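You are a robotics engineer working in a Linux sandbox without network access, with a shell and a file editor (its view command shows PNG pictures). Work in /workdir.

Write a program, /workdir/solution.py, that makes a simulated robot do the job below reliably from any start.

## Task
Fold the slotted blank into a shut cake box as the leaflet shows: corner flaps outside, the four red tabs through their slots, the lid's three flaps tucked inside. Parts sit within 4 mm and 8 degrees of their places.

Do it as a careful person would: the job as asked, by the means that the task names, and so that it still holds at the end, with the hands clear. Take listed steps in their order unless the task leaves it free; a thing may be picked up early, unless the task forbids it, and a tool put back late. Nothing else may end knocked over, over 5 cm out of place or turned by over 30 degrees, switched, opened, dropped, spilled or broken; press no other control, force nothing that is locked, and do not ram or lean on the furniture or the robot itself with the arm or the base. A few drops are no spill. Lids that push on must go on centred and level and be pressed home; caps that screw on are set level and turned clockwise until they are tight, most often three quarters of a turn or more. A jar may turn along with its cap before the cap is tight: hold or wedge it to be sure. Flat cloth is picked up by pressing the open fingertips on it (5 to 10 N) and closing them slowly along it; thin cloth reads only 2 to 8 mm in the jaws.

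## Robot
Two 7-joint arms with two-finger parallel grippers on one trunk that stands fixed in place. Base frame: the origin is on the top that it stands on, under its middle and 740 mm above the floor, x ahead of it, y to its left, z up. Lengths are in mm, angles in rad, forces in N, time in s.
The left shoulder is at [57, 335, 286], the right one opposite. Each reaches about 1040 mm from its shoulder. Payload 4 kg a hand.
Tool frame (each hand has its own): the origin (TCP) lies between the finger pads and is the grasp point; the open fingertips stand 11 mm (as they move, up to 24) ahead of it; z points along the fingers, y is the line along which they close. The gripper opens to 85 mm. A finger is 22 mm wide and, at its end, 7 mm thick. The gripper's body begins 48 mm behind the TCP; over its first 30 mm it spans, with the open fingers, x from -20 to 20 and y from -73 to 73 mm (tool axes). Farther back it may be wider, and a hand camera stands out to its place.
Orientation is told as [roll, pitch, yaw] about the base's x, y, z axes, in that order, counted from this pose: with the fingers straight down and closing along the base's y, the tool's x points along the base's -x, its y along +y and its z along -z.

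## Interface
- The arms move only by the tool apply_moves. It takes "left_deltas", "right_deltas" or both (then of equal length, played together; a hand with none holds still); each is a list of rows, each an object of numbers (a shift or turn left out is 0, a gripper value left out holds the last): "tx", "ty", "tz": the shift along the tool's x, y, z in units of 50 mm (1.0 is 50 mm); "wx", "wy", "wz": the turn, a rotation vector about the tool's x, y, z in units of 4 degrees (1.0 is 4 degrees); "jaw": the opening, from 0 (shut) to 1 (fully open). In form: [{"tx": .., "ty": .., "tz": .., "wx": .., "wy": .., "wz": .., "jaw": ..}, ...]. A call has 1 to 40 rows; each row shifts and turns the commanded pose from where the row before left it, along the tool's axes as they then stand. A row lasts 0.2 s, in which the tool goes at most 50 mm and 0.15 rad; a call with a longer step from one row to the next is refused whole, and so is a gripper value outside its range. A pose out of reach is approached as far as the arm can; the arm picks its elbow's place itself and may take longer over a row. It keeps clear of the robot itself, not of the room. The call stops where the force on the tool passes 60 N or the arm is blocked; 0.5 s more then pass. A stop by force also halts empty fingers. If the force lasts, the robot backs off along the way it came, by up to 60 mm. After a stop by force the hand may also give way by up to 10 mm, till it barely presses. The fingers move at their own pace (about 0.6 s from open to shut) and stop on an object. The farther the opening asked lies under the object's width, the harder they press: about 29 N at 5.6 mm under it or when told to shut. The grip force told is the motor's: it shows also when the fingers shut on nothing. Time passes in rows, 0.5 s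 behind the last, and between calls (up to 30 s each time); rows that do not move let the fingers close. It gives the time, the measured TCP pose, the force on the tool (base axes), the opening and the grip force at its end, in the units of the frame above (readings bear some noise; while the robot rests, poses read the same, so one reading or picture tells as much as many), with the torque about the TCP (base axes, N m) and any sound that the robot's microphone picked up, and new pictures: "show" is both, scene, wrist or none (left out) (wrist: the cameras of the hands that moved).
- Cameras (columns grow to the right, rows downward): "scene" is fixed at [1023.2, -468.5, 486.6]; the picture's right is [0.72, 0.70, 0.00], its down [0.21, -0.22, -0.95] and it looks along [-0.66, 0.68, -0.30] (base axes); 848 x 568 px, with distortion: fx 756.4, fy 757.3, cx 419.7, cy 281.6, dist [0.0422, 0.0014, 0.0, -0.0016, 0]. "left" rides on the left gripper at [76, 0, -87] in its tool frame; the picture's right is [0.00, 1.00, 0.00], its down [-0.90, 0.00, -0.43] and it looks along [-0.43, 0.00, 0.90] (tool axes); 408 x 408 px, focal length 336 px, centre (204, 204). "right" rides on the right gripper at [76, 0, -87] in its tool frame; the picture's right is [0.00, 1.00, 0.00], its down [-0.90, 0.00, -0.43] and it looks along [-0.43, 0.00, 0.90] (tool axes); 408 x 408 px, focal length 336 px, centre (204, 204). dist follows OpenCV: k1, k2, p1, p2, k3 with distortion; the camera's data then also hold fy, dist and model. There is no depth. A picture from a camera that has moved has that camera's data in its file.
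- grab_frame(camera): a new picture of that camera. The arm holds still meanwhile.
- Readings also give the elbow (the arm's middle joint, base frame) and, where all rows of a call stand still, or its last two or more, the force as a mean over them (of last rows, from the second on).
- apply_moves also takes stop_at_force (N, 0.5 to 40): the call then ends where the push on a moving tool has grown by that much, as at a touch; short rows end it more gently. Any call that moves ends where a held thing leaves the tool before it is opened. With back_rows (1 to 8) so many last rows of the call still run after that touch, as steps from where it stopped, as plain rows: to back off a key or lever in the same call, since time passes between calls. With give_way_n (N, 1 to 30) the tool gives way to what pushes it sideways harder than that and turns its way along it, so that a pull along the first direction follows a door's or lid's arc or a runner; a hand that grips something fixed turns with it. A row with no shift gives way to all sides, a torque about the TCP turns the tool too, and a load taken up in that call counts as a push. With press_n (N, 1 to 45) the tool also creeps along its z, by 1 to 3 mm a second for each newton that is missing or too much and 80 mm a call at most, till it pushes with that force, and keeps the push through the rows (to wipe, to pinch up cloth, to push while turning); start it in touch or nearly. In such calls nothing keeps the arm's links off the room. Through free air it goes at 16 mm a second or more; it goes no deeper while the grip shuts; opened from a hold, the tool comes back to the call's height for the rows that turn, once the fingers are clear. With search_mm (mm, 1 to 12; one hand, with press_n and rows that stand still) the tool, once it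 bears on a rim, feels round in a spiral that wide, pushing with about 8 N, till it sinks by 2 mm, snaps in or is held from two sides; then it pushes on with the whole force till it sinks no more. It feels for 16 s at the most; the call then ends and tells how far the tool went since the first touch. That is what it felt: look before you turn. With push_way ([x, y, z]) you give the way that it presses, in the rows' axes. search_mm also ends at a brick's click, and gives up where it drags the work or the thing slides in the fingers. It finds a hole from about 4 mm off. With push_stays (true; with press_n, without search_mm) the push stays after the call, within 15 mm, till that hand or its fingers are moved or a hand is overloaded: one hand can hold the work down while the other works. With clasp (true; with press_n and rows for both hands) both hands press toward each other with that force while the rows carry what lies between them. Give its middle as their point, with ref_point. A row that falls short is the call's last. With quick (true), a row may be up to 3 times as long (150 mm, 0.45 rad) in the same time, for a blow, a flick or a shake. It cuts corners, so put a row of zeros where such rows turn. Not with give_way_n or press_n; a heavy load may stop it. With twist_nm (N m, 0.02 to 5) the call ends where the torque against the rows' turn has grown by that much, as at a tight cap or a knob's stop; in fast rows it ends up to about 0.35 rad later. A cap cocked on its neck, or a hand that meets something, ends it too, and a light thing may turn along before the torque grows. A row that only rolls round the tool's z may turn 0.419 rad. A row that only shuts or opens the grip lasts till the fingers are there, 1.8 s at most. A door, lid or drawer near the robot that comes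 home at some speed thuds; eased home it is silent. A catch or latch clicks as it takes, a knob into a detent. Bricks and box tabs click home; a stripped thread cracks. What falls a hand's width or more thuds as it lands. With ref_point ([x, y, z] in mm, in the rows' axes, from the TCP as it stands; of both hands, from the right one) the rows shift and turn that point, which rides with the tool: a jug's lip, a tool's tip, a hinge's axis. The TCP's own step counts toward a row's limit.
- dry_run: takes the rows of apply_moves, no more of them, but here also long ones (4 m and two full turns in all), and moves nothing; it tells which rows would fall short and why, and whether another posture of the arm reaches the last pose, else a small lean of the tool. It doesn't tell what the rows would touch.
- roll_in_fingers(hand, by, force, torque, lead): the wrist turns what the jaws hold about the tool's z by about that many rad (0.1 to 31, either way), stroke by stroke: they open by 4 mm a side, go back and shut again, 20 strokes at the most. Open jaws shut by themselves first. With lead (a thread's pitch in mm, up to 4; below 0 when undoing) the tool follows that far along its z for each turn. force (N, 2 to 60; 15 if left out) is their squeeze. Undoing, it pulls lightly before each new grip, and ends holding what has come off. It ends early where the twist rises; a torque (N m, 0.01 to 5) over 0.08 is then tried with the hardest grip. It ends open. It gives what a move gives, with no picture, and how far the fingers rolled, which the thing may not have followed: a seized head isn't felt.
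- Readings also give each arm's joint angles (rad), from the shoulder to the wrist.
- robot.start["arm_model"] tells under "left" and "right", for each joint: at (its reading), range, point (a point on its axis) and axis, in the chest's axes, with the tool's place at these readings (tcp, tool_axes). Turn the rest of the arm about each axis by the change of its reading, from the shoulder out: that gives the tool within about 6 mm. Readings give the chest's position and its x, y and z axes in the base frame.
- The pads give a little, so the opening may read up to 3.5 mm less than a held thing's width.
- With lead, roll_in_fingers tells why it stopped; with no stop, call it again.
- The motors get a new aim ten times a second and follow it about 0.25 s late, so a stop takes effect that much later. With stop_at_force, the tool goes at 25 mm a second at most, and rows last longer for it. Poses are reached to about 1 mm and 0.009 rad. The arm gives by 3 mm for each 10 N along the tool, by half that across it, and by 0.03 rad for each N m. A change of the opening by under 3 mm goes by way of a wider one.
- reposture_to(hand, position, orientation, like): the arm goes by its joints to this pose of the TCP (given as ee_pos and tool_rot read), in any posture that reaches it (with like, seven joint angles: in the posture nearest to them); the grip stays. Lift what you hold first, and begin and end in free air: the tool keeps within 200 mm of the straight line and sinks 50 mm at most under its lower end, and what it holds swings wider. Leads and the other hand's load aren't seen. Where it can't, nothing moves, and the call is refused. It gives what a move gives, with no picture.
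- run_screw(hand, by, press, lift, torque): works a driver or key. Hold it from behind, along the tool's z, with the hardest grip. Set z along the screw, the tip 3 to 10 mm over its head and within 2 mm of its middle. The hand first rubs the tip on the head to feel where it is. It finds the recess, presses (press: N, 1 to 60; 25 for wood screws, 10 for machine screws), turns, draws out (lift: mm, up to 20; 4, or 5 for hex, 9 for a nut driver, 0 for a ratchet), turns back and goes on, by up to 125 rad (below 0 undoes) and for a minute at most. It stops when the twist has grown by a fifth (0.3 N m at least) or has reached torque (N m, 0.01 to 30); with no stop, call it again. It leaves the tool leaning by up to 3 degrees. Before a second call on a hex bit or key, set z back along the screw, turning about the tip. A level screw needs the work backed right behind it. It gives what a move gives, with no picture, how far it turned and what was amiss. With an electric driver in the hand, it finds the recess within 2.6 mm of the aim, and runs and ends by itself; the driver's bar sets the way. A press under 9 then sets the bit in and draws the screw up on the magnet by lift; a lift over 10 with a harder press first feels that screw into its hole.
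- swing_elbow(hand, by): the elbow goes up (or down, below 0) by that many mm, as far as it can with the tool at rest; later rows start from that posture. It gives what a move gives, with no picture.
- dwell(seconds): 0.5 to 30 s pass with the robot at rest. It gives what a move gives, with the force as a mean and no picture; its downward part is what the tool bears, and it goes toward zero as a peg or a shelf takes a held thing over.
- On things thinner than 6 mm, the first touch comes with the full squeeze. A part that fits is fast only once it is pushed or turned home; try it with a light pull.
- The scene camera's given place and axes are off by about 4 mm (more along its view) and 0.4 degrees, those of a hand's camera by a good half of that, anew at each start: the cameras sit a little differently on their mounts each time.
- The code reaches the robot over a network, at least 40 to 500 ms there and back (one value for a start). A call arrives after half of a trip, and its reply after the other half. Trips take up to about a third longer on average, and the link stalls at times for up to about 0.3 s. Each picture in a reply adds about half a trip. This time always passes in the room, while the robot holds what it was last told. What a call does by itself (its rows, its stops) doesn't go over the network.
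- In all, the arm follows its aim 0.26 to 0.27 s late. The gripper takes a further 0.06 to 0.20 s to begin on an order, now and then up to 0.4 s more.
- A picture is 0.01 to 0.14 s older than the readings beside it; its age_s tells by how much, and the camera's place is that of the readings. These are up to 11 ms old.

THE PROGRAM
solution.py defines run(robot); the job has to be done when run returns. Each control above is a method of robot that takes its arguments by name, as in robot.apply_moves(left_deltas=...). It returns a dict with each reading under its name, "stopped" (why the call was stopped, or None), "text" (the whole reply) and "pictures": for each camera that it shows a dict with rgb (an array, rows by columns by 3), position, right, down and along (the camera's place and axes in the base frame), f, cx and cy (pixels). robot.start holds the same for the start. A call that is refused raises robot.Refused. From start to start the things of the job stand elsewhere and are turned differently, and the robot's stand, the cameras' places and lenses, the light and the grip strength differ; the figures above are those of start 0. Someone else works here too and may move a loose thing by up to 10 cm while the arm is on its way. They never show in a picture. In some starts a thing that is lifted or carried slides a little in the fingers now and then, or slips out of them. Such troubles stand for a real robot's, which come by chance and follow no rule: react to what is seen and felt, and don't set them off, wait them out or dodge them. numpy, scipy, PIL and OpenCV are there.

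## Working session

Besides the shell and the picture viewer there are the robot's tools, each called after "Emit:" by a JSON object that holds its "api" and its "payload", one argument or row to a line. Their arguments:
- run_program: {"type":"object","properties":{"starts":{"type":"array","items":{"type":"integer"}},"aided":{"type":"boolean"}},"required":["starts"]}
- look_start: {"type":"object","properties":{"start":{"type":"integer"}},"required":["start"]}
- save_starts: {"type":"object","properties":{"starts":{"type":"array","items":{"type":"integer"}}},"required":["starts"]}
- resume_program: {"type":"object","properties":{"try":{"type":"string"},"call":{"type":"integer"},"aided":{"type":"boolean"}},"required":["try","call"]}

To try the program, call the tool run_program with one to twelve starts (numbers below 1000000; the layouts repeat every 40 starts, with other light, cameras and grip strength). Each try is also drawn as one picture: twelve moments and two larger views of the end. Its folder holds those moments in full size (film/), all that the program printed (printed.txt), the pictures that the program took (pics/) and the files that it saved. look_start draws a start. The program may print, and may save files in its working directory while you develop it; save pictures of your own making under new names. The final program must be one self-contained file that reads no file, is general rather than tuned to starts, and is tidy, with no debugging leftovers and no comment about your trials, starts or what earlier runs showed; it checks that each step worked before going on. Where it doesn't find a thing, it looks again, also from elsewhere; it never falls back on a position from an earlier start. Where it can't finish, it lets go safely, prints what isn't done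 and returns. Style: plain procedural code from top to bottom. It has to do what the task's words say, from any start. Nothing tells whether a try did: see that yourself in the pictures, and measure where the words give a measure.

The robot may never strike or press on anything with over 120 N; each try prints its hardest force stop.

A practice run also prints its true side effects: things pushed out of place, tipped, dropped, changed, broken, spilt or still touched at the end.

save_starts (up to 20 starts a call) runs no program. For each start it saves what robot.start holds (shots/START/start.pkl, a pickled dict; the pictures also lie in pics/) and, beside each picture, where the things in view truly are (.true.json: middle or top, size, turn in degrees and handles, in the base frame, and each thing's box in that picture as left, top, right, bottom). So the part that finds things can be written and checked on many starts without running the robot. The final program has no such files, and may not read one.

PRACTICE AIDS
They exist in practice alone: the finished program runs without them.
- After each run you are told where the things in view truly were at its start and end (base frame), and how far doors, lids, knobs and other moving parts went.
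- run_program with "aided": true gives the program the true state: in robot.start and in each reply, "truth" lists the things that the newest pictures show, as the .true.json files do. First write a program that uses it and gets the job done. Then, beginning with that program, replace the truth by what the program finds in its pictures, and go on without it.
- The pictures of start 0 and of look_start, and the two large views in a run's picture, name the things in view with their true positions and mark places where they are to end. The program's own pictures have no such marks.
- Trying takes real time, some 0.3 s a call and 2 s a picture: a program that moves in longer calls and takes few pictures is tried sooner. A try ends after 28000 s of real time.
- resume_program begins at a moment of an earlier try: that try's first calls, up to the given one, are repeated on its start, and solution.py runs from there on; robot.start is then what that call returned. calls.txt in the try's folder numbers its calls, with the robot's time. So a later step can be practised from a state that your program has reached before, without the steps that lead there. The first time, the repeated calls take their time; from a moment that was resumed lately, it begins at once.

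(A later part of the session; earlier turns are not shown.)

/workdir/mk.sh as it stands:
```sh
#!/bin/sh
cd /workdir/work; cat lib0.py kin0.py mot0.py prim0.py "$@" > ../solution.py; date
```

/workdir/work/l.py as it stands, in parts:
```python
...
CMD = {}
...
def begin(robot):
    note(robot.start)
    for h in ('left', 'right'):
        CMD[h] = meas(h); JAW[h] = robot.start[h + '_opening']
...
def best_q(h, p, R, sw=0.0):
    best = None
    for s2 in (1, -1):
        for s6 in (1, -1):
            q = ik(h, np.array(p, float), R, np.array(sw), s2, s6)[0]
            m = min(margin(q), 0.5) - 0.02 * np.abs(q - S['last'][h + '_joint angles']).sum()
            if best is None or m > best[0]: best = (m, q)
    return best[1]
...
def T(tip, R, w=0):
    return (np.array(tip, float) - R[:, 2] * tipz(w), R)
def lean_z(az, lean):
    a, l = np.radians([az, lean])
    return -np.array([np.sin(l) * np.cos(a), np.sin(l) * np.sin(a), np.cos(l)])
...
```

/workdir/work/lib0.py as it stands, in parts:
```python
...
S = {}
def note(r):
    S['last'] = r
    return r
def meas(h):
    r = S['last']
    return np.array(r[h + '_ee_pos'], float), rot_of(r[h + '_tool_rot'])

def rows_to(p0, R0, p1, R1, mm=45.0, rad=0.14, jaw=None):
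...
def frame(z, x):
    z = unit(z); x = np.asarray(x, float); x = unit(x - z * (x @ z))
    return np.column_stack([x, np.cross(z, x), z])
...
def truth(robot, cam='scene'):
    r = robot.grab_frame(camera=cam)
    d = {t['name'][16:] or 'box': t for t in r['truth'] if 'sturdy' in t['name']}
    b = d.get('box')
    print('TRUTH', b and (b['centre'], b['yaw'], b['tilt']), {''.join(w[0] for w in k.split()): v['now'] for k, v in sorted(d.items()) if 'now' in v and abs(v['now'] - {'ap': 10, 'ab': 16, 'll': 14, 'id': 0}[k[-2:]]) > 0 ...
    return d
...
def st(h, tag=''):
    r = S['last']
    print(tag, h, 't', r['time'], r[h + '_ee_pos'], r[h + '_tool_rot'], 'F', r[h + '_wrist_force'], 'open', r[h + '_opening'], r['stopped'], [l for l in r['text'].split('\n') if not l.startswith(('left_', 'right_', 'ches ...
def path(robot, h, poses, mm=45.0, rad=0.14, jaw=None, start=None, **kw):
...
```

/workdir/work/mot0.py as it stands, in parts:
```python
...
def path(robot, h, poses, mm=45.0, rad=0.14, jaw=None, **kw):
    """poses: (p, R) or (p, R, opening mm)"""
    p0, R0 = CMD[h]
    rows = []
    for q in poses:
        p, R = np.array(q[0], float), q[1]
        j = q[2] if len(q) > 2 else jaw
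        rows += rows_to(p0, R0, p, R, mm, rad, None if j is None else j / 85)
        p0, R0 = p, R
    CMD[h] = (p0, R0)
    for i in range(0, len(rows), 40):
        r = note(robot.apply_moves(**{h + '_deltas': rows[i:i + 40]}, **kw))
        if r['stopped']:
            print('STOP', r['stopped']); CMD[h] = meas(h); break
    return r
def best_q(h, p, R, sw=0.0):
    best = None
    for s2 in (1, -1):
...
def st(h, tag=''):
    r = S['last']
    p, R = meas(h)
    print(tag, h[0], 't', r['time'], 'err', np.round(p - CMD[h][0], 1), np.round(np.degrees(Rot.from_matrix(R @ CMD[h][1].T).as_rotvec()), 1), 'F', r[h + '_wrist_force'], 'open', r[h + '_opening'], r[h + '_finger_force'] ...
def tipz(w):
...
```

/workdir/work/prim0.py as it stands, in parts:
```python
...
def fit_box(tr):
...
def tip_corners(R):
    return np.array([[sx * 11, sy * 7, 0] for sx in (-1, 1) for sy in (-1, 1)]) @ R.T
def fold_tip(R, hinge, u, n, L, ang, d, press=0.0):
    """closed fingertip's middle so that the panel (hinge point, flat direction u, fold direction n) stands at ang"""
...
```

Emit:
{"api": "run_program", "payload": {
  "starts": [19],
  "aided": true
}}

```text
start 19: the program ran to its end; ended at 111 s after 34 calls; force stops 0; side effects: cakebox is still touched; picture: runs/009_start19/film.png
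truly, at the start (base frame, mm): sturdy cake box middle [220.0, -12.0, 1.0], turned -166.0 degrees; cake box leaflet middle [487.0, -317.0, 133.0], turned -87.0 degrees; green staff t-shirt middle [607.0, 143.0, 44.0], its own corners (two of the hem, then the upper outer ends) [[513.0, 135.0, 4.0], [617.0, 162.0, 2.0], [526.0, 14.0, 12.0], [538.0, 202.0, 1.0]], the middle of its top edge [717.0, 111.0, 5.0], 12% lying open; sturdy cake box left dust flap middle [350.0, -174.0, 6.0], turned to 14.0 degrees (shut 90.0, open 0.0); sturdy cake box front left tab middle [304.0, 90.0, 12.0], turned to 16.0 degrees (shut 84.0, open 0.0); sturdy cake box back left tab middle [342.0, -64.0, 8.0], turned to 16.0 degrees (shut 84.0, open 0.0); sturdy cake box tuck flap middle [282.0, -262.0, 4.0], turned to 16.0 degrees (shut 90.0, open 0.0); sturdy cake box back left corner flap middle [325.0, -82.0, 3.0], turned to 10.0 degrees (shut 90.0, open 0.0); sturdy cake box front left corner flap middle [280.0, 98.0, 10.0], turned to 10.0 degrees (shut 90.0, open 0.0); sturdy cake box lid middle [265.0, -194.0, 1.0], turned to -0.0 degrees (shut 90.0, open 0.0); sturdy cake box left wall middle [319.0, 13.0, 9.0], turned to 14.0 degrees (shut 90.0, open 0.0); sturdy cake box back wall middle [243.0, -103.0, 1.0], turned to -0.0 degrees (shut 90.0, open 0.0); sturdy cake box right dust flap middle [181.0, -215.0, 6.0], turned to 14.0 degrees (shut 90.0, open 0.0); sturdy cake box front wall middle [198.0, 79.0, 8.0], turned to 12.0 degrees (shut 90.0, open 0.0); sturdy cake box back right corner flap middle [160.0, -123.0, 3.0], turned to 10.0 degrees (shut 90.0, open 0.0)
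truly, at the end (base frame, mm): sturdy cake box middle [219.0, -11.0, 1.0], turned -165.0 degrees; sturdy cake box front left tab middle [297.0, 92.0, 13.0], turned to 63.2 degrees (shut 84.0, open 0.0); sturdy cake box front left corner flap middle [277.0, 100.0, 8.0], turned to 6.4 degrees (shut 90.0, open 0.0); sturdy cake box right wall middle [120.0, -38.0, 9.0], turned to 14.0 degrees (shut 90.0, open 0.0); sturdy cake box back right corner flap middle [161.0, -123.0, 3.0], turned to 10.0 degrees (shut 90.0, open 0.0); sturdy cake box back right tab middle [138.0, -116.0, 8.0], turned to 16.0 degrees (shut 84.0, open 0.0); sturdy cake box back wall middle [243.0, -102.0, 1.0], turned to 0.1 degrees (shut 90.0, open 0.0); sturdy cake box left wall middle [297.0, 10.0, 33.0], turned to 70.1 degrees (shut 90.0, open 0.0); sturdy cake box front wall middle [194.0, 79.0, 6.0], turned to 9.8 degrees (shut 90.0, open 0.0); sturdy cake box front right tab middle [96.0, 38.0, 12.0], turned to 16.0 degrees (shut 84.0, open 0.0); sturdy cake box front right corner flap middle [113.0, 56.0, 9.0], turned to 10.0 degrees (shut 90.0, open 0.0); sturdy cake box back left corner flap middle [325.0, -79.0, 3.0], turned to 10.0 degrees (shut 90.0, open 0.0); sturdy cake box right dust flap middle [184.0, -216.0, 6.0], turned to 14.0 degrees (shut 90.0, open 0.0); sturdy cake box back left tab middle [341.0, -62.0, 8.0], turned to 16.0 degrees (shut 84.0, open 0.0); sturdy cake box lid middle [267.0, -193.0, 1.0], turned to -0.1 degrees (shut 90.0, open 0.0); sturdy cake box left dust flap middle [351.0, -170.0, 6.0], turned to 14.0 degrees (shut 90.0, open 0.0)
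truly, parts that move: sturdy cake box left dust flap turns from 90 (shut) to 0 (open) degrees: 14 at the start, 14 to 14 on the way, 14 at the end; sturdy cake box front left tab turns from 84 (shut) to 0 (open) degrees: 16 at the start, 16 to 121 on the way, 63.2 at the end; sturdy cake box back left tab turns from 84 (shut) to 0 (open) degrees: 16 at the start, 16 to 16 on the way, 16 at the end; sturdy cake box tuck flap turns from 90 (shut) to 0 (open) degrees: 16 at the start, 16 to 16 on the way, 16 at the end; sturdy cake box back left corner flap turns from 90 (shut) to 0 (open) degrees: 10 at the start, 10 to 10 on the way, 10 at the end; sturdy cake box front left corner flap turns from 90 (shut) to 0 (open) degrees: 10 at the start, 0.9 to 10 on the way, 6.4 at the end; sturdy cake box lid turns from 90 (shut) to 0 (open) degrees: -0 at the start, -0.1 to -0 on the way, -0.1 at the end; sturdy cake box left wall turns from 90 (shut) to 0 (open) degrees: 14 at the start, 11.4 to 127.3 on the way, 70.1 at the end
press r t 14.4 err [-0.4  0.3  2.8] [ 0.  -0.1 -0.1] F [-1.5, 0.5, 8.3] open 0.0 20.8 []
touch l t 32.1 err [3.2 1.5 1.3] [-0.2 -0.2  0.1] F [6.5, 4.8, 1.0] open 0.0 24.7 []
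57 l t 35.3 err [ 1.5 -0.3  1.5] [-0.2 -0.1 -0.2] F [2.7, 2.0, 3.2] open 0.0 24.8 []
TRUTH ([217.0, -13.0, 1.0], -165.0, 0) {'lw': 57.0}
110 l t 39.1 err [-0.   0.3  0.1] [-0.1  0.1 -0.2] F [0.4, -0.4, -0.4] open 0.0 24.7 []
TRUTH ([217.0, -13.0, 1.0], -165.0, 0) {'lw': 107.8}
back l t 69.1 err [ 0.6  0.2 -0.7] [-0.3  0.1 -0.1] F [0.4, 0.2, 0.3] open 0.0 25.2 []
TRUTH ([218.0, -12.0, 1.0], -165.0, 0) {'lw': 63.3}
131 l t 74.0 err [ 0.3 -0.3 -0.2] [-0.2  0.  -0.1] F [0.2, -0.8, 0.7] open 0.0 25.5 []
 r t 74.0 err [-0.3 -0.2  2.8] [-0.1  0.  -0.1] F [-0.1, -1.5, 9.0] open 0.0 21.5 []
TRUTH ([219.0, -12.0, 1.0], -165.0, 0) {'lw': 127.0}
back l t 78.3 err [-0.5  0.1 -0.7] [-0.3  0.1 -0.1] F [1.1, -0.8, -0.2] open 0.0 25.3 []
TRUTH ([219.0, -12.0, 1.0], -165.0, 0) {'lw': 74.7}
TRUTH ([219.0, -11.0, 1.0], -165.0, 0) {'lw': 74.9}
108 l t 99.3 err [ 0.1  0.1 -0. ] [-0.2  0.  -0.1] F [1.2, -0.2, 0.2] open 0.0 24.6 []
TRUTH ([219.0, -11.0, 1.0], -165.0, 0) {'flcf': 9.5, 'flt': 16.3, 'fw': 11.9, 'lw': 70.1}
103 l t 101.4 err [-0.1 -0.5  0.2] [-0.2  0.  -0.1] F [0.8, 0.0, 0.4] open 0.0 25.0 []
TRUTH ([219.0, -11.0, 1.0], -165.0, 0) {'flcf': 1.0, 'flt': 66.0, 'fw': 11.0, 'lw': 70.1}
99 l t 103.4 err [-0.  -0.5  0.2] [-0.3  0.1 -0.1] F [0.7, 0.5, -0.9] open 0.0 25.0 []
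TRUTH ([219.0, -11.0, 1.0], -165.0, 0) {'flcf': 2.5, 'flt': 85.4, 'fw': 10.0, 'lw': 70.1}
96 l t 105.4 err [-0.1 -0.5 -0.1] [-0.2  0.  -0.1] F [0.8, 1.3, 0.4] open 0.0 24.9 []
TRUTH ([219.0, -11.0, 1.0], -165.0, 0) {'flcf': 3.0, 'flt': 103.2, 'fw': 9.8, 'lw': 70.1}
94 l t 107.2 err [ 0.  0. -0.] [-0.2  0.  -0.1] F [0.6, -0.8, 0.6] open 0.0 25.4 []
TRUTH ([219.0, -11.0, 1.0], -165.0, 0) {'flcf': 4.1, 'flt': 120.3, 'fw': 9.8, 'lw': 70.1}
TRUTH ([219.0, -11.0, 1.0], -165.0, 0) {'flcf': 6.4, 'flt': 63.2, 'fw': 9.8, 'lw': 70.1}
real 216.6652193069458
```

```bash
cd /workdir; head -3 runs/008_start19/printed.txt | cut -c1-400; grep -n "" runs/009_start19/calls.txt | sed -n 4,12p; cat > work/e3c.py <<'E'
def run(robot):
    t0 = time.time()
    begin(robot)
    c, B = np.array([220.0, -11.7, 0]), Rot.from_euler('z', -166, degrees=True).as_matrix()
    W = lambda *v: c + B @ np.array(v, float)
    D = lambda *v: B @ np.array(v, float)
    Rh = frame(lean_z(-90, 10), [0, -1, 0])
    CMD['right'] = T(W(45, 35, 0), Rh)
    Rw = frame(lean_z(100, 10), D(0, -1, 0))
    hinge, u = W(-69, -35, 1), D(-1, 0, 0)
    ft = lambda ang, d=11, press=0: T(fold_tip(Rw, hinge, u, Z, 66.3, ang, d, press), Rw)
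    CMD['left'] = ft(14, press=-6)
    path(robot, 'left', [ft(14, press=-0.5)], mm=4); st('left', 'touch')
    path(robot, 'left', [ft(a, press=np.interp(a, [25, 50], [-0.5, -1])) for a in range(17, 60, 4)]); st('left', '57')
    last = 57
    for goal, hold in ((90, 0), (110, 0), (130, 0), (130, 25), (145, 0), (160, 0), (160, 25)):
        path(robot, 'left', [ft(a) for a in np.linspace(last, goal, 10)])
        truth(robot, 'right')
        if hold: note(robot.dwell(seconds=hold))
        last = max(goal - 85, 20)
        path(robot, 'left', [ft(a) for a in np.linspace(goal, last, 10)])
        truth(robot, 'right')
    note(robot.dwell(seconds=30))
    truth(robot, 'scene')
    print('real', time.time() - t0)
E
sed -i "s/truth(robot, 'right')/truth(robot, 'scene')/" work/e3c.py; ./mk.sh e3c.py
```

```text
press r t 63.4 err [-0.1 -0.7  2.7] [0.1 0.  0.1] F [0.4, -1.5, 9.0] open 0.0 21.3 []
touch l t 81.5 err [-0.7  0.2  0.4] [-0.  -0.1 -0. ] F [0.5, 0.7, 0.0] open 0.0 25.0 []
57 l t 84.9 err [0.4 1.  0.6] [-0.  -0.1 -0. ] F [-0.1, 0.2, 0.0] open 0.0 25.3 []
4:4 12.9 s apply_moves
5:5 14.4 s apply_moves
6:6 29.4 s reposture_to
7:7 30.8 s apply_moves
8:8 32.1 s apply_moves
9:9 35.3 s apply_moves
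10:10 35.8 s grab_frame
11:11 39.1 s apply_moves
12:12 39.6 s grab_frame
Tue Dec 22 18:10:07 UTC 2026
```

Emit:
{"api": "resume_program", "payload": {
  "try": "009_start19",
  "call": 7,
  "aided": true
}}

```text
start 19: the program ran to its end; ended at 170 s after 34 calls; force stops 0; side effects: cakebox is still touched; picture: runs/010_start19/film.png
truly, at the start (base frame, mm): sturdy cake box middle [220.0, -12.0, 1.0], turned -166.0 degrees; cake box leaflet middle [487.0, -317.0, 133.0], turned -87.0 degrees; green staff t-shirt middle [607.0, 143.0, 44.0], its own corners (two of the hem, then the upper outer ends) [[513.0, 135.0, 4.0], [617.0, 162.0, 2.0], [526.0, 14.0, 12.0], [538.0, 202.0, 1.0]], the middle of its top edge [717.0, 111.0, 5.0], 12% lying open; sturdy cake box left dust flap middle [350.0, -174.0, 6.0], turned to 14.0 degrees (shut 90.0, open 0.0); sturdy cake box front left tab middle [304.0, 90.0, 12.0], turned to 16.0 degrees (shut 84.0, open 0.0); sturdy cake box back left tab middle [342.0, -64.0, 8.0], turned to 16.0 degrees (shut 84.0, open 0.0); sturdy cake box tuck flap middle [282.0, -262.0, 4.0], turned to 16.0 degrees (shut 90.0, open 0.0); sturdy cake box back left corner flap middle [325.0, -82.0, 3.0], turned to 10.0 degrees (shut 90.0, open 0.0); sturdy cake box front left corner flap middle [280.0, 98.0, 10.0], turned to 10.0 degrees (shut 90.0, open 0.0); sturdy cake box lid middle [265.0, -194.0, 1.0], turned to -0.0 degrees (shut 90.0, open 0.0); sturdy cake box left wall middle [319.0, 13.0, 9.0], turned to 14.0 degrees (shut 90.0, open 0.0); sturdy cake box back wall middle [243.0, -103.0, 1.0], turned to -0.0 degrees (shut 90.0, open 0.0); sturdy cake box right dust flap middle [181.0, -215.0,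 6.0], turned to 14.0 degrees (shut 90.0, open 0.0); sturdy cake box front wall middle [198.0, 79.0, 8.0], turned to 12.0 degrees (shut 90.0, open 0.0); sturdy cake box back right corner flap middle [160.0, -123.0, 3.0], turned to 10.0 degrees (shut 90.0, open 0.0)
truly, at the end (base frame, mm): sturdy cake box middle [219.0, -11.0, 1.0], turned -165.0 degrees; sturdy cake box left wall middle [283.0, 5.0, 35.0], turned to 94.9 degrees (shut 90.0, open 0.0); sturdy cake box right wall middle [120.0, -37.0, 9.0], turned to 13.9 degrees (shut 90.0, open 0.0); sturdy cake box back right corner flap middle [161.0, -123.0, 3.0], turned to 10.0 degrees (shut 90.0, open 0.0); sturdy cake box back right tab middle [137.0, -116.0, 8.0], turned to 16.0 degrees (shut 84.0, open 0.0); sturdy cake box back wall middle [243.0, -103.0, 1.0], turned to 0.1 degrees (shut 90.0, open 0.0); sturdy cake box front left tab middle [302.0, 91.0, 12.0], turned to 16.0 degrees (shut 84.0, open 0.0); sturdy cake box front left corner flap middle [278.0, 99.0, 10.0], turned to 10.0 degrees (shut 90.0, open 0.0); sturdy cake box front wall middle [196.0, 79.0, 8.0], turned to 11.9 degrees (shut 90.0, open 0.0); sturdy cake box front right tab middle [97.0, 38.0, 12.0], turned to 16.0 degrees (shut 84.0, open 0.0); sturdy cake box front right corner flap middle [114.0, 57.0, 10.0], turned to 10.0 degrees (shut 90.0, open 0.0); sturdy cake box back left tab middle [342.0, -63.0, 8.0], turned to 16.0 degrees (shut 84.0, open 0.0); sturdy cake box back left corner flap middle [325.0, -80.0, 3.0], turned to 10.0 degrees (shut 90.0, open 0.0); sturdy cake box right dust flap middle [183.0, -215.0, 6.0], turned to 14.0 degrees (shut 90.0, open 0.0); sturdy cake box lid middle [267.0, -193.0, 1.0], turned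 to -0.1 degrees (shut 90.0, open 0.0); sturdy cake box left dust flap middle [351.0, -172.0, 6.0], turned to 14.0 degrees (shut 90.0, open 0.0)
truly, parts that move: sturdy cake box left dust flap turns from 90 (shut) to 0 (open) degrees: 14 at the start, 14 to 14 on the way, 14 at the end; sturdy cake box front left tab turns from 84 (shut) to 0 (open) degrees: 16 at the start, 16 to 16 on the way, 16 at the end; sturdy cake box back left tab turns from 84 (shut) to 0 (open) degrees: 16 at the start, 16 to 16 on the way, 16 at the end; sturdy cake box tuck flap turns from 90 (shut) to 0 (open) degrees: 16 at the start, 16 to 16 on the way, 16 at the end; sturdy cake box back left corner flap turns from 90 (shut) to 0 (open) degrees: 10 at the start, 10 to 10 on the way, 10 at the end; sturdy cake box front left corner flap turns from 90 (shut) to 0 (open) degrees: 10 at the start, 10 to 10 on the way, 10 at the end; sturdy cake box lid turns from 90 (shut) to 0 (open) degrees: -0 at the start, -0.1 to -0 on the way, -0.1 at the end; sturdy cake box left wall turns from 90 (shut) to 0 (open) degrees: 14 at the start, 11.4 to 158.6 on the way, 94.9 at the end
touch l t 32.1 err [3.1 1.1 0.6] [-0.2 -0.2 -0. ] F [4.6, 3.2, 1.1] open 0.2 24.6 []
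57 l t 35.3 err [ 1.1 -0.3  1.7] [-0.2 -0.1 -0.2] F [2.2, 1.9, 3.5] open 0.2 24.5 []
TRUTH ([218.0, -12.0, 1.0], -165.0, 0) {'lw': 92.7}
TRUTH ([218.0, -12.0, 1.0], -165.0, 0) {'lw': 47.3}
TRUTH ([218.0, -12.0, 1.0], -165.0, 0) {'lw': 109.1}
TRUTH ([219.0, -12.0, 1.0], -165.0, 0) {'lw': 56.3}
TRUTH ([219.0, -12.0, 1.0], -165.0, 0) {'lw': 126.9}
TRUTH ([219.0, -12.0, 1.0], -165.0, 0) {'lw': 66.6}
TRUTH ([219.0, -12.0, 1.0], -165.0, 0) {'lw': 126.9}
TRUTH ([219.0, -12.0, 1.0], -165.0, 0) {'lw': 74.8}
TRUTH ([219.0, -12.0, 1.0], -165.0, 0) {'lw': 141.8}
TRUTH ([219.0, -11.0, 1.0], -165.0, 0) {'lw': 79.9}
TRUTH ([219.0, -11.0, 1.0], -165.0, 0) {'lw': 157.6}
TRUTH ([219.0, -11.0, 1.0], -165.0, 0) {'lw': 87.7}
TRUTH ([219.0, -11.0, 1.0], -165.0, 0) {'lw': 158.3}
TRUTH ([219.0, -11.0, 1.0], -165.0, 0) {'lw': 95.0}
TRUTH ([219.0, -11.0, 1.0], -165.0, 0) {'fw': 11.9, 'lw': 94.9}
real 241.49401903152466
```

```bash
cd /workdir
cat > work/e4.py <<'E'
def run(robot):
    t0 = time.time()
    begin(robot)
    c, B = fit_box(robot.grab_frame(camera='scene')['truth'])
    W = lambda *v: c + B @ np.array(v, float)
    D = lambda *v: B @ np.array(v, float)
    Rh = frame(lean_z(-90, 10), [0, -1, 0])
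    CMD['right'] = meas('right')[0] - [0, 0, 2.8], Rh
    Rw = frame(lean_z(100, 10), D(0, -1, 0))
    CMD['left'] = meas('left')[0], Rw
    C = tip_corners(Rw); inward = D(1, 0, 0)
    def at(x, z):
        p = W(-x, -80, 0) - inward * (C @ inward).max() + D(0, 11, 0)
        p[2] = z - C[:, 2].min()
        return T(p, Rw)
    path(robot, 'left', [at(135, 35), at(118, 30), at(118, 10)])
    path(robot, 'left', [at(100, 10), at(95, 9), at(88, 8)], mm=3); st('left')
    truth(robot, 'left')
    path(robot, 'left', [at(100, 25)], mm=4)
    truth(robot, 'left')
    path(robot, 'left', [at(100, 100)])
    # holder pinches the left wall
    path(robot, 'right', [T(W(45, 35, 110), Rh)])
    Rp = frame(D(0, -np.sin(.35), -np.cos(.35)), D(0, 1, 0))
    path(robot, 'right', [T(W(-69, 35, 110), Rp), T(W(-69, 35, 42), Rp)], jaw=30); st('right')
    path(robot, 'right', [CMD['right']], jaw=0); st('right', 'pinch')
    truth(robot)
    # worker raises front wall
    Rw = frame(D(0, np.sin(.2), -np.cos(.2)), D(0, -1, 0))
    hinge, u = W(-45, -61, 1), D(0, -1, 0)
    ft = lambda ang, d=9, press=0: T(fold_tip(Rw, hinge, u, Z, 66.3, ang, d, press), Rw)
    p0 = ft(11, d=7, press=-6)
    path(robot, 'left', [(p0[0] + [0, 0, 80], Rw), p0])
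    path(robot, 'left', [ft(11, d=7, press=1)], mm=4); st('left', 'touch')
    path(robot, 'left', [ft(a, d=np.interp(a, [50, 80], [7, 12]), press=np.interp(a, [25, 50], [1, 0])) for a in list(range(15, 90, 4)) + [90]]); st('left', '90'); st('right')
    truth(robot, 'left')
    path(robot, 'left', [ft(a, d=12) for a in range(90, 30, -10)])
    truth(robot, 'left')
    print('real', time.time() - t0)
E
./mk.sh e4.py
```

```text
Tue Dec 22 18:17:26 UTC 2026
```

Emit:
{"api": "resume_program", "payload": {
  "try": "010_start19",
  "call": 34,
  "aided": true
}}

```text
start 19: the program ran to its end; ended at 134 s after 17 calls; force stops 0; side effects: cakebox left is still touched; picture: runs/011_start19/film.png
truly, at the start (base frame, mm): sturdy cake box middle [220.0, -12.0, 1.0], turned -166.0 degrees; cake box leaflet middle [487.0, -317.0, 133.0], turned -87.0 degrees; green staff t-shirt middle [607.0, 143.0, 44.0], its own corners (two of the hem, then the upper outer ends) [[513.0, 135.0, 4.0], [617.0, 162.0, 2.0], [526.0, 14.0, 12.0], [538.0, 202.0, 1.0]], the middle of its top edge [717.0, 111.0, 5.0], 12% lying open; sturdy cake box left dust flap middle [350.0, -174.0, 6.0], turned to 14.0 degrees (shut 90.0, open 0.0); sturdy cake box front left tab middle [304.0, 90.0, 12.0], turned to 16.0 degrees (shut 84.0, open 0.0); sturdy cake box back left tab middle [342.0, -64.0, 8.0], turned to 16.0 degrees (shut 84.0, open 0.0); sturdy cake box tuck flap middle [282.0, -262.0, 4.0], turned to 16.0 degrees (shut 90.0, open 0.0); sturdy cake box back left corner flap middle [325.0, -82.0, 3.0], turned to 10.0 degrees (shut 90.0, open 0.0); sturdy cake box front left corner flap middle [280.0, 98.0, 10.0], turned to 10.0 degrees (shut 90.0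, open 0.0); sturdy cake box lid middle [265.0, -194.0, 1.0], turned to -0.0 degrees (shut 90.0, open 0.0); sturdy cake box left wall middle [319.0, 13.0, 9.0], turned to 14.0 degrees (shut 90.0, open 0.0); sturdy cake box back wall middle [243.0, -103.0, 1.0], turned to -0.0 degrees (shut 90.0, open 0.0); sturdy cake box right dust flap middle [181.0, -215.0, 6.0], turned to 14.0 degrees (shut 90.0, open 0.0); sturdy cake box front wall middle [198.0, 79.0, 8.0], turned to 12.0 degrees (shut 90.0, open 0.0); sturdy cake box back right corner flap middle [160.0, -123.0, 3.0], turned to 10.0 degrees (shut 90.0, open 0.0)
truly, at the end (base frame, mm): sturdy cake box middle [218.0, -11.0, 1.0], turned -165.0 degrees; sturdy cake box left wall middle [285.0, 6.0, 35.0], turned to 90.0 degrees (shut 90.0, open 0.0); sturdy cake box back left tab middle [341.0, -63.0, 8.0], turned to 16.0 degrees (shut 84.0, open 0.0); sturdy cake box back left corner flap middle [324.0, -80.0, 3.0], turned to 10.0 degrees (shut 90.0, open 0.0); sturdy cake box back wall middle [242.0, -103.0, 1.0], turned to -0.0 degrees (shut 90.0, open 0.0); sturdy cake box front left corner flap middle [277.0, 99.0, 8.0], turned to 6.8 degrees (shut 90.0, open 0.0); sturdy cake box front left tab middle [296.0, 90.0, 13.0], turned to 87.4 degrees (shut 84.0, open 0.0); sturdy cake box front wall middle [195.0, 79.0, 7.0], turned to 10.2 degrees (shut 90.0, open 0.0); sturdy cake box left dust flap middle [350.0, -172.0, 6.0], turned to 14.0 degrees (shut 90.0, open 0.0); sturdy cake box lid middle [266.0, -193.0, 1.0], turned to 0.0 degrees (shut 90.0, open 0.0); sturdy cake box back right corner flap middle [160.0, -123.0, 3.0], turned to 10.0 degrees (shut 90.0, open 0.0); sturdy cake box right wall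 middle [119.0, -37.0, 9.0], turned to 14.0 degrees (shut 90.0, open 0.0); sturdy cake box back right tab middle [137.0, -116.0, 8.0], turned to 16.0 degrees (shut 84.0, open 0.0); sturdy cake box front right corner flap middle [113.0, 57.0, 9.0], turned to 10.0 degrees (shut 90.0, open 0.0); sturdy cake box front right tab middle [97.0, 38.0, 12.0], turned to 16.0 degrees (shut 84.0, open 0.0); sturdy cake box right dust flap middle [182.0, -215.0, 6.0], turned to 14.0 degrees (shut 90.0, open 0.0)
truly, parts that move: sturdy cake box left dust flap turns from 90 (shut) to 0 (open) degrees: 14 at the start, 14 to 14 on the way, 14 at the end; sturdy cake box front left tab turns from 84 (shut) to 0 (open) degrees: 16 at the start, 16 to 164.5 on the way, 87.4 at the end; sturdy cake box back left tab turns from 84 (shut) to 0 (open) degrees: 16 at the start, 16 to 16 on the way, 16 at the end; sturdy cake box tuck flap turns from 90 (shut) to 0 (open) degrees: 16 at the start, 16 to 16 on the way, 16 at the end; sturdy cake box back left corner flap turns from 90 (shut) to 0 (open) degrees: 10 at the start, 10 to 10 on the way, 10 at the end; sturdy cake box front left corner flap turns from 90 (shut) to 0 (open) degrees: 10 at the start, 3.1 to 10 on the way, 6.8 at the end; sturdy cake box lid turns from 90 (shut) to 0 (open) degrees: -0 at the start, -0.1 to -0 on the way, 0 at the end; sturdy cake box left wall turns from 90 (shut) to 0 (open) degrees: 14 at the start, 11.4 to 157.7 on the way, 90 at the end
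 l t 111.0 err [0.1 0.4 0.4] [-0.1  0.1 -0.5] F [0.0, 0.0, 0.9] open 0.2 25.1 []
TRUTH ([219.0, -11.0, 1.0], -165.0, 0) {'flcf': 3.1, 'flt': 162.1, 'fw': 10.1, 'lw': 87.7}
TRUTH ([219.0, -11.0, 1.0], -165.0, 0) {'flcf': 6.8, 'flt': 87.4, 'fw': 10.1, 'lw': 87.7}
 r t 119.7 err [-0.3 -0.4  0.4] [ 0.1 -0.1  0.1] F [-0.5, -0.4, 0.5] open 30.2 0.0 []
pinch r t 121.2 err [-0.5 -0.7  0.1] [-0.  -0.1  0.1] F [-0.6, 0.6, -0.2] open 1.7 24.2 []
TRUTH ([218.0, -11.0, 1.0], -165.0, 0) {'flcf': 6.8, 'flt': 87.4, 'fw': 10.1, 'lw': 90.0}
touch l t 125.2 err [ 7.  -2.8 81.8] [ 0.4  0.1 -0.5] F [0.7, 0.6, 0.6] open 0.2 24.8 []
90 l t 130.2 err [ 6.8 -3.8 81.7] [ 0.4  0.1 -0.5] F [0.2, -0.1, -0.5] open 0.2 25.3 []
 r t 130.2 err [-0.5 -0.7  0.1] [-0.  -0.1  0.1] F [1.1, -0.4, 0.0] open 1.7 24.2 []
TRUTH ([218.0, -11.0, 1.0], -165.0, 0) {'flcf': 6.8, 'flt': 87.4, 'fw': 10.2, 'lw': 90.1}
TRUTH ([218.0, -11.0, 1.0], -165.0, 0) {'flcf': 6.8, 'flt': 87.4, 'fw': 10.2, 'lw': 90.0}
real 54.65536689758301
```

```bash
cd /workdir; cat runs/011_start19/calls.txt | tail -14; python3 - <<'E'
import re
s=open('work/mot0.py').read()
s=s.replace("""            print('STOP', r['stopped']); CMD[h] = meas(h); break
    return r""","""            print('STOP', r['stopped']); CMD[h] = meas(h); break
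    if np.linalg.norm(meas(h)[0] - CMD[h][0]) > 8:
        print('SHORT', r['text']); CMD[h] = meas(h)
    return r""")
s=s.replace("not l.startswith(('left', 'right', 'chest', 'time', 'pictures'))","not l.startswith(('left_', 'right_', 'left joints', 'right joints', 'chest', 'time', 'pictures'))")
open('work/mot0.py','w').write(s)
E
cat > work/e5.py <<'E'
def run(robot):
    begin(robot)
    c, B = np.array([218.3, -11.0, 0]), Rot.from_euler('z', -165, degrees=True).as_matrix()
    W = lambda *v: c + B @ np.array(v, float)
    D = lambda *v: B @ np.array(v, float)
    print(S['last']['text'])
    Rw = frame(D(0, np.sin(.2), -np.cos(.2)), D(0, -1, 0))
    hinge, u = W(-45, -61, 1), D(0, -1, 0)
    ft = lambda ang, d=9, press=0: T(fold_tip(Rw, hinge, u, Z, 66.3, ang, d, press), Rw)
    p0 = ft(11, d=7, press=-6)
    rows = rows_to(*CMD['left'], p0[0] + [0, 0, 80], Rw) + rows_to(p0[0] + [0, 0, 80], Rw, *p0)
    print(p0, robot.dry_run(left_deltas=rows))
    path(robot, 'left', [(p0[0] + [0, 0, 80], Rw), p0])
E
./mk.sh e5.py
```

```text
38 111.4 s grab_frame
39 113.8 s apply_moves
40 114.2 s grab_frame
41 115.7 s apply_moves
42 117.3 s apply_moves
43 119.7 s apply_moves
44 121.2 s apply_moves
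45 121.7 s grab_frame
46 123.8 s apply_moves
47 125.2 s apply_moves
48 130.2 s apply_moves
49 130.6 s grab_frame
50 133.0 s apply_moves
51 133.4 s grab_frame
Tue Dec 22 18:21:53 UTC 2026
```

Emit:
{"api": "resume_program", "payload": {
  "try": "011_start19",
  "call": 44,
  "aided": true
}}

```text
start 19: the program ran to its end; ended at 124 s after 2 calls; force stops 0; side effects: cakebox left is still touched; picture: runs/012_start19/film.png
truly, at the start (base frame, mm): sturdy cake box middle [220.0, -12.0, 1.0], turned -166.0 degrees; cake box leaflet middle [487.0, -317.0, 133.0], turned -87.0 degrees; green staff t-shirt middle [607.0, 143.0, 44.0], its own corners (two of the hem, then the upper outer ends) [[513.0, 135.0, 4.0], [617.0, 162.0, 2.0], [526.0, 14.0, 12.0], [538.0, 202.0, 1.0]], the middle of its top edge [717.0, 111.0, 5.0], 12% lying open; sturdy cake box left dust flap middle [350.0, -174.0, 6.0], turned to 14.0 degrees (shut 90.0, open 0.0); sturdy cake box front left tab middle [304.0, 90.0, 12.0], turned to 16.0 degrees (shut 84.0, open 0.0); sturdy cake box back left tab middle [342.0, -64.0, 8.0], turned to 16.0 degrees (shut 84.0, open 0.0); sturdy cake box tuck flap middle [282.0, -262.0, 4.0], turned to 16.0 degrees (shut 90.0, open 0.0); sturdy cake box back left corner flap middle [325.0, -82.0, 3.0], turned to 10.0 degrees (shut 90.0, open 0.0); sturdy cake box front left corner flap middle [280.0, 98.0, 10.0], turned to 10.0 degrees (shut 90.0, open 0.0); sturdy cake box lid middle [265.0, -194.0, 1.0], turned to -0.0 degrees (shut 90.0, open 0.0); sturdy cake box left wall middle [319.0, 13.0, 9.0], turned to 14.0 degrees (shut 90.0, open 0.0); sturdy cake box back wall middle [243.0, -103.0, 1.0], turned to -0.0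 degrees (shut 90.0, open 0.0); sturdy cake box right dust flap middle [181.0, -215.0, 6.0], turned to 14.0 degrees (shut 90.0, open 0.0); sturdy cake box front wall middle [198.0, 79.0, 8.0], turned to 12.0 degrees (shut 90.0, open 0.0); sturdy cake box back right corner flap middle [160.0, -123.0, 3.0], turned to 10.0 degrees (shut 90.0, open 0.0)
truly, at the end (base frame, mm): sturdy cake box middle [218.0, -11.0, 1.0], turned -165.0 degrees; sturdy cake box left wall middle [285.0, 6.0, 35.0], turned to 90.0 degrees (shut 90.0, open 0.0); sturdy cake box back left tab middle [341.0, -63.0, 9.0], turned to 16.0 degrees (shut 84.0, open 0.0); sturdy cake box back left corner flap middle [324.0, -80.0, 3.0], turned to 10.0 degrees (shut 90.0, open 0.0); sturdy cake box back wall middle [242.0, -103.0, 1.0], turned to -0.0 degrees (shut 90.0, open 0.0); sturdy cake box front left corner flap middle [277.0, 99.0, 8.0], turned to 6.8 degrees (shut 90.0, open 0.0); sturdy cake box front wall middle [195.0, 79.0, 7.0], turned to 10.1 degrees (shut 90.0, open 0.0); sturdy cake box front left tab middle [296.0, 90.0, 13.0], turned to 87.4 degrees (shut 84.0, open 0.0); sturdy cake box left dust flap middle [350.0, -172.0, 6.0], turned to 14.0 degrees (shut 90.0, open 0.0); sturdy cake box lid middle [266.0, -193.0, 1.0], turned to -0.0 degrees (shut 90.0, open 0.0); sturdy cake box back right corner flap middle [160.0, -123.0, 3.0], turned to 10.0 degrees (shut 90.0, open 0.0); sturdy cake box front right corner flap middle [113.0, 57.0, 9.0], turned to 10.0 degrees (shut 90.0, open 0.0); sturdy cake box right wall middle [119.0, -37.0, 9.0], turned to 14.0 degrees (shut 90.0, open 0.0); sturdy cake box back right tab middle [137.0, -116.0, 8.0], turned to 16.0 degrees (shut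 84.0, open 0.0); sturdy cake box front right tab middle [97.0, 38.0, 12.0], turned to 16.0 degrees (shut 84.0, open 0.0); sturdy cake box right dust flap middle [182.0, -215.0, 6.0], turned to 14.0 degrees (shut 90.0, open 0.0)
truly, parts that move: sturdy cake box left dust flap turns from 90 (shut) to 0 (open) degrees: 14 at the start, 14 to 14 on the way, 14 at the end; sturdy cake box front left tab turns from 84 (shut) to 0 (open) degrees: 16 at the start, 16 to 164.5 on the way, 87.4 at the end; sturdy cake box back left tab turns from 84 (shut) to 0 (open) degrees: 16 at the start, 16 to 16 on the way, 16 at the end; sturdy cake box tuck flap turns from 90 (shut) to 0 (open) degrees: 16 at the start, 16 to 16 on the way, 16 at the end; sturdy cake box back left corner flap turns from 90 (shut) to 0 (open) degrees: 10 at the start, 10 to 10 on the way, 10 at the end; sturdy cake box front left corner flap turns from 90 (shut) to 0 (open) degrees: 10 at the start, 3.1 to 10 on the way, 6.8 at the end; sturdy cake box lid turns from 90 (shut) to 0 (open) degrees: -0 at the start, -0.1 to -0 on the way, -0 at the end; sturdy cake box left wall turns from 90 (shut) to 0 (open) degrees: 14 at the start, 14 to 90 on the way, 90 at the end
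box front wall', 'centre': [195.0, 79.0, 7.0], 'moves': 'turns', 'axis': [0.97, 0.25, 0.0], 'pivot': [203.0, 48.0, 1.0], 'now': 10.1, 'shut_open': [90.0, 0.0]}, {'name': 'sturdy cake box lid', 'centre': [266.0, -194.0, 1.0], 'moves': 'turns', 'axis': [-0.97, -0.25, 0.0], 'pivot': [251.0, -135.0, 1.0], 'now': -0.0, 'shut_open': [90.0, 0.0]}, {'name': 'sturdy cake box back right corner flap', 'centre': [160.0, -123.0, 3.0], 'moves': 'turns', 'axis': [-0.25, 0.97, 0.0], 'pivot': [174.0, -121.0, 1.0], 'now': 10.0, 'shut_open': [90.0, 0.0]}, {'name': 'sturdy cake box right wall', 'centre': [119.0, -37.0, 9.0], 'handles': [[96.0, -43.0, 15.0]], 'moves': 'turns', 'axis': [-0.25, 0.97, 0.0], 'pivot': [152.0, -29.0, 1.0], 'now': 14.0, 'shut_open': [90.0, 0.0]}, {'name': 'sturdy cake box back right tab', 'centre': [137.0, -116.0, 8.0], 'moves': 'turns', 'axis': [-0.25, 0.97, 0.0], 'pivot': [141.0, -115.0, 6.0], 'now': 16.0, 'shut_open': [84.0, 0.0]}, {'name': 'sturdy cake box front right corner flap', 'centre': [113.0, 57.0, 9.0], 'moves': 'turns', 'axis': [-0.25, 0.95, 0.18], 'pivot': [126.0, 62.0, 7.0], 'now': 10.0, 'shut_open': [90.0, 0.0]}, {'name': 'sturdy cake box front right tab', 'centre': [96.0, 38.0, 12.0], 'moves': 'turns', 'axis': [-0.25, 0.95, 0.18], 'pivot': [101.0, 40.0, 9.0], 'now': 16.0, 'shut_open': [84.0, 0.0]}, {'name': 'sturdy cake box right dust flap', 'centre': [182.0, -216.0, 6.0], 'handles': [[154.0, -225.0, 13.0]], 'moves': 'turns', 'axis': [-0.25, 0.97, 0.0], 'pivot': [201.0, -210.0, 1.0], 'now': 14.0, 'shut_open': [90.0, 0.0]}], 'pictures': {}}
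SHORT time: 123.8
left_ee_pos: [231.3, 137.0, 107.1]
left_tool_rot: [-0.002, -0.192, -1.314]
left_wrist_force: [-0.5, 0.1, -0.2]
left_torque: [0.03, 0.01, 0.02]
left_opening: 0.4
left_finger_force: 25.0
left_joint angles: [0.454, 0.209, -0.293, 2.525, -0.178, 0.258, -2.396]
left_elbow: [136.8, 298.8, 699.7]
left hand out of reach, approached as far as the arm can: row 3 (row 3: joint 4 at its end (1 is at the shoulder); short by 8.0 mm and 0.0 rad)
right_ee_pos: [296.3, -36.7, 64.5]
right_tool_rot: [-0.002, -0.349, 1.825]
right_wrist_force: [0.2, 0.1, 0.0]
right_torque: [0.02, -0.03, 0.01]
right_opening: 1.8
right_finger_force: 23.6
right_joint angles: [0.506, 0.538, -0.157, 2.244, 2.314, -0.332, 1.97]
right_elbow: [250.6, -230.1, 649.3]
left joints allow a turn about the tool's z of: [6.283, -0.873]
chest position: [-0.1, 0.1, 285.7]
chest axes: [[1.0, 0.0, 0.0], [0.0, 1.0, 0.0], [0.0, 0.0, 1.0]]
```

```bash
cd /workdir; cat >> work/prim0.py <<'E'
def finger_corners(R, w, side):
    return np.array([[sx * 11, side * (w / 2 + t), 0] for sx in (-1, 1) for t in (0, 7)]) @ R.T
def rollz(R, deg):
    return R @ Rot.from_euler('z', deg, degrees=True).as_matrix()
def vblock(R, w, anchor, inward, along):
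    """tip middle with the wall finger's leading corner at anchor; also the flap finger's reach along `along`"""
    side = 1 if R[:, 1] @ along > 0 else -1
    A = finger_corners(R, w, side); Bc = finger_corners(R, w, -side)
    a = A[np.argmax(A @ inward - 1e-3 * (A @ along))]
    tip = anchor - a
    return tip, (tip + Bc)[np.argmax(Bc @ along + 1e-3 * Bc @ inward)]
E
cat > work/e5.py <<'E'
def run(robot):
    begin(robot)
    c, B = np.array([218.3, -11.0, 0]), Rot.from_euler('z', -165.3, degrees=True).as_matrix()
    W = lambda *v: c + B @ np.array(v, float)
    D = lambda *v: B @ np.array(v, float)
    Rw = frame(D(np.sin(.4), 0, -np.cos(.4)), D(0, -1, 0))
    hinge, u = W(-51, -61, 1), D(0, -1, 0)
    ft = lambda ang, d=9, press=0: T(fold_tip(Rw, hinge, u, Z, 66.3, ang, d, press), Rw)
    p0 = ft(10, d=7, press=-6)
    print(best_q('left', *p0))
    path(robot, 'left', [(p0[0] + [0, 0, 80], Rw), p0])
    path(robot, 'left', [ft(10, d=7, press=1)], mm=4); st('left', 'touch')
    path(robot, 'left', [ft(a, d=np.interp(a, [50, 80], [7, 20]), press=np.interp(a, [25, 50], [1, 0])) for a in list(range(14, 90, 4)) + [90]]); st('left', '90'); st('right')
    truth(robot, 'left')
    w = 30
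    anchor = W(-51, -62, 46)
    sg = 1 if vblock(rollz(Rw, 20), w, anchor, D(0, 1, 0), D(1, 0, 0))[1] @ D(0, 1, 0) > vblock(rollz(Rw, -20), w, anchor, D(0, 1, 0), D(1, 0, 0))[1] @ D(0, 1, 0) else -1
    def vb(psi):
        R = rollz(Rw, sg * psi)
        tip, b = vblock(R, w, anchor, D(0, 1, 0), D(1, 0, 0))
        print(psi, np.round(B.T @ (b - c), 1))
        return T(tip, R, w)
    path(robot, 'left', [vb(0.1)], jaw=w)
    for psi in (15, 25, 32, 38, 42, 46):
        path(robot, 'left', [vb(psi)], rad=0.04); st('left', psi)
        truth(robot, 'left')
    p, R = CMD['left']
    path(robot, 'left', [(p + D(-25, -25, 0), R)], mm=5); st('left')
    truth(robot, 'left')
E
./mk.sh e5.py
```

```text
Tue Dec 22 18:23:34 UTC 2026
```

Emit:
{"api": "resume_program", "payload": {
  "try": "011_start19",
  "call": 44,
  "aided": true
}}

```text
start 19: the program ran to its end; ended at 149 s after 19 calls; force stops 0; side effects: cakebox left is still touched; picture: runs/013_start19/film.png
truly, at the start (base frame, mm): sturdy cake box middle [220.0, -12.0, 1.0], turned -166.0 degrees; cake box leaflet middle [487.0, -317.0, 133.0], turned -87.0 degrees; green staff t-shirt middle [607.0, 143.0, 44.0], its own corners (two of the hem, then the upper outer ends) [[513.0, 135.0, 4.0], [617.0, 162.0, 2.0], [526.0, 14.0, 12.0], [538.0, 202.0, 1.0]], the middle of its top edge [717.0, 111.0, 5.0], 12% lying open; sturdy cake box left dust flap middle [350.0, -174.0, 6.0], turned to 14.0 degrees (shut 90.0, open 0.0); sturdy cake box front left tab middle [304.0, 90.0, 12.0], turned to 16.0 degrees (shut 84.0, open 0.0); sturdy cake box back left tab middle [342.0, -64.0, 8.0], turned to 16.0 degrees (shut 84.0, open 0.0); sturdy cake box tuck flap middle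 [282.0, -262.0, 4.0], turned to 16.0 degrees (shut 90.0, open 0.0); sturdy cake box back left corner flap middle [325.0, -82.0, 3.0], turned to 10.0 degrees (shut 90.0, open 0.0); sturdy cake box front left corner flap middle [280.0, 98.0, 10.0], turned to 10.0 degrees (shut 90.0, open 0.0); sturdy cake box lid middle [265.0, -194.0, 1.0], turned to -0.0 degrees (shut 90.0, open 0.0); sturdy cake box left wall middle [319.0, 13.0, 9.0], turned to 14.0 degrees (shut 90.0, open 0.0); sturdy cake box back wall middle [243.0, -103.0, 1.0], turned to -0.0 degrees (shut 90.0, open 0.0); sturdy cake box right dust flap middle [181.0, -215.0, 6.0], turned to 14.0 degrees (shut 90.0, open 0.0); sturdy cake box front wall middle [198.0, 79.0, 8.0], turned to 12.0 degrees (shut 90.0, open 0.0); sturdy cake box back right corner flap middle [160.0, -123.0, 3.0], turned to 10.0 degrees (shut 90.0, open 0.0)
truly, at the end (base frame, mm): sturdy cake box middle [218.0, -12.0, 1.0], turned -165.0 degrees; sturdy cake box left wall middle [285.0, 6.0, 35.0], turned to 89.9 degrees (shut 90.0, open 0.0); sturdy cake box front left corner flap middle [276.0, 52.0, 33.0], turned to 86.7 degrees (shut 90.0, open 0.0); sturdy cake box front left tab middle [275.0, 35.0, 21.0], turned to 87.4 degrees (shut 84.0, open 0.0); sturdy cake box back left tab middle [341.0, -63.0, 9.0], turned to 16.0 degrees (shut 84.0, open 0.0); sturdy cake box back left corner flap middle [324.0, -80.0, 3.0], turned to 10.0 degrees (shut 90.0, open 0.0); sturdy cake box back wall middle [242.0, -103.0, 1.0], turned to -0.0 degrees (shut 90.0, open 0.0); sturdy cake box front wall middle [203.0, 48.0, 34.0], turned to 89.5 degrees (shut 90.0, open 0.0); sturdy cake box left dust flap middle [350.0, -172.0,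 6.0], turned to 14.0 degrees (shut 90.0, open 0.0); sturdy cake box lid middle [266.0, -194.0, 1.0], turned to 0.0 degrees (shut 90.0, open 0.0); sturdy cake box back right corner flap middle [160.0, -123.0, 3.0], turned to 10.0 degrees (shut 90.0, open 0.0); sturdy cake box right wall middle [119.0, -37.0, 8.0], turned to 12.8 degrees (shut 90.0, open 0.0); sturdy cake box back right tab middle [137.0, -116.0, 8.0], turned to 16.0 degrees (shut 84.0, open 0.0); sturdy cake box front right corner flap middle [121.0, 26.0, 33.0], turned to 1.2 degrees (shut 90.0, open 0.0); sturdy cake box front right tab middle [101.0, 19.0, 20.0], turned to 16.0 degrees (shut 84.0, open 0.0); sturdy cake box right dust flap middle [182.0, -216.0, 6.0], turned to 14.0 degrees (shut 90.0, open 0.0)
truly, parts that move: sturdy cake box left dust flap turns from 90 (shut) to 0 (open) degrees: 14 at the start, 14 to 14 on the way, 14 at the end; sturdy cake box front left tab turns from 84 (shut) to 0 (open) degrees: 16 at the start, 16 to 87.4 on the way, 87.4 at the end; sturdy cake box back left tab turns from 84 (shut) to 0 (open) degrees: 16 at the start, 16 to 16 on the way, 16 at the end; sturdy cake box tuck flap turns from 90 (shut) to 0 (open) degrees: 16 at the start, 16 to 16 on the way, 16 at the end; sturdy cake box back left corner flap turns from 90 (shut) to 0 (open) degrees: 10 at the start, 10 to 10 on the way, 10 at the end; sturdy cake box front left corner flap turns from 90 (shut) to 0 (open) degrees: 10 at the start, 6.8 to 86.7 on the way, 86.7 at the end; sturdy cake box lid turns from 90 (shut) to 0 (open) degrees: -0 at the start, -0 to -0 on the way, 0 at the end; sturdy cake box left wall turns from 90 (shut) to 0 (open) degrees: 14 at the start, 14 to 91.9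 on the way, 89.9 at the end
[ 4.84736226e-01  6.73028623e-01 -5.56574604e-18  2.23362886e+00
 -4.89361885e-01  5.93663021e-01 -1.85561789e+00]
touch l t 124.8 err [ 0.4  1.1 -0.2] [ 0.4 -0.   0.1] F [-0.5, 3.5, 5.2] open 0.4 24.6 []
90 l t 129.9 err [ 0.7 -0.4 -1. ] [ 0.3 -0.1  0.1] F [-1.1, 1.3, -0.1] open 0.4 21.1 []
 r t 129.9 err [ 0.  -0.1  0. ] [0. 0. 0.] F [0.8, -1.3, 0.0] open 1.8 23.8 []
TRUTH ([218.0, -12.0, 1.0], -165.0, 0) {'flcf': 6.8, 'flt': 87.4, 'frcf': 1.2, 'fw': 89.7, 'lw': 90.0, 'rw': 12.5}
0.1 [-78.6 -61.9  34.3]
15 [-77.7 -54.2  34.7]
15 l t 134.1 err [ 0.5  0.6 -1.8] [ 0.5 -0.1 -0. ] F [-0.9, 2.6, 0.2] open 30.2 0.0 []
TRUTH ([219.0, -12.0, 1.0], -166.0, 0) {'bw': -0.2, 'flcf': 34.3, 'flt': 87.4, 'frcf': 1.0, 'fw': 90.5, 'lw': 90.1, 'rw': 12.6}
25 [-76.  -49.3  35.4]
25 l t 136.7 err [ 0.8  0.5 -2. ] [ 0.4 -0.   0.2] F [1.0, 0.3, -1.0] open 30.2 0.3 []
TRUTH ([218.0, -12.0, 1.0], -165.0, 0) {'flcf': 57.6, 'flt': 87.4, 'frcf': 1.1, 'fw': 90.0, 'lw': 89.8, 'rw': 12.6}
32 [-74.4 -46.1  36.1]
32 l t 139.2 err [ 0.8 -0.3 -2.1] [ 0.5 -0.3  0.2] F [0.0, 1.9, -0.2] open 30.2 0.2 []
TRUTH ([218.0, -12.0, 1.0], -165.0, 0) {'flcf': 71.2, 'flt': 87.4, 'frcf': 1.3, 'fw': 89.4, 'lw': 89.8, 'rw': 12.7}
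38 [-72.8 -43.5  36.8]
38 l t 141.3 err [ 0.5 -0.2 -2. ] [0.4 0.1 0.1] F [0.5, 0.3, 0.4] open 30.2 0.4 []
TRUTH ([218.0, -12.0, 1.0], -165.0, 0) {'flcf': 79.6, 'flt': 87.4, 'frcf': 1.3, 'fw': 89.2, 'lw': 89.8, 'rw': 12.7}
42 [-71.5 -41.9  37.3]
42 l t 143.3 err [ 0.7  0.6 -2.1] [ 0.2 -0.3 -0.1] F [0.5, 1.3, -0.5] open 30.2 0.1 []
TRUTH ([218.0, -12.0, 1.0], -165.0, 0) {'flcf': 83.9, 'flt': 87.4, 'frcf': 1.4, 'fw': 88.9, 'lw': 89.8, 'rw': 12.7}
46 [-70.2 -40.4  37.9]
46 l t 145.5 err [ 1.  -0.2 -1.8] [ 0.5 -0.1  0.1] F [0.9, 0.6, 0.2] open 30.2 0.1 ['heard: click']
TRUTH ([218.0, -12.0, 1.0], -165.0, 0) {'flcf': 86.7, 'flt': 87.4, 'frcf': 1.2, 'fw': 89.6, 'lw': 89.8, 'rw': 12.7}
 l t 148.7 err [ 0.3 -0.3 -1.5] [ 0.4 -0.1  0.1] F [-0.4, 0.7, -0.3] open 30.2 0.0 []
TRUTH ([218.0, -12.0, 1.0], -165.0, 0) {'flcf': 86.7, 'flt': 87.4, 'frcf': 1.2, 'fw': 89.5, 'lw': 89.9, 'rw': 12.8}
```

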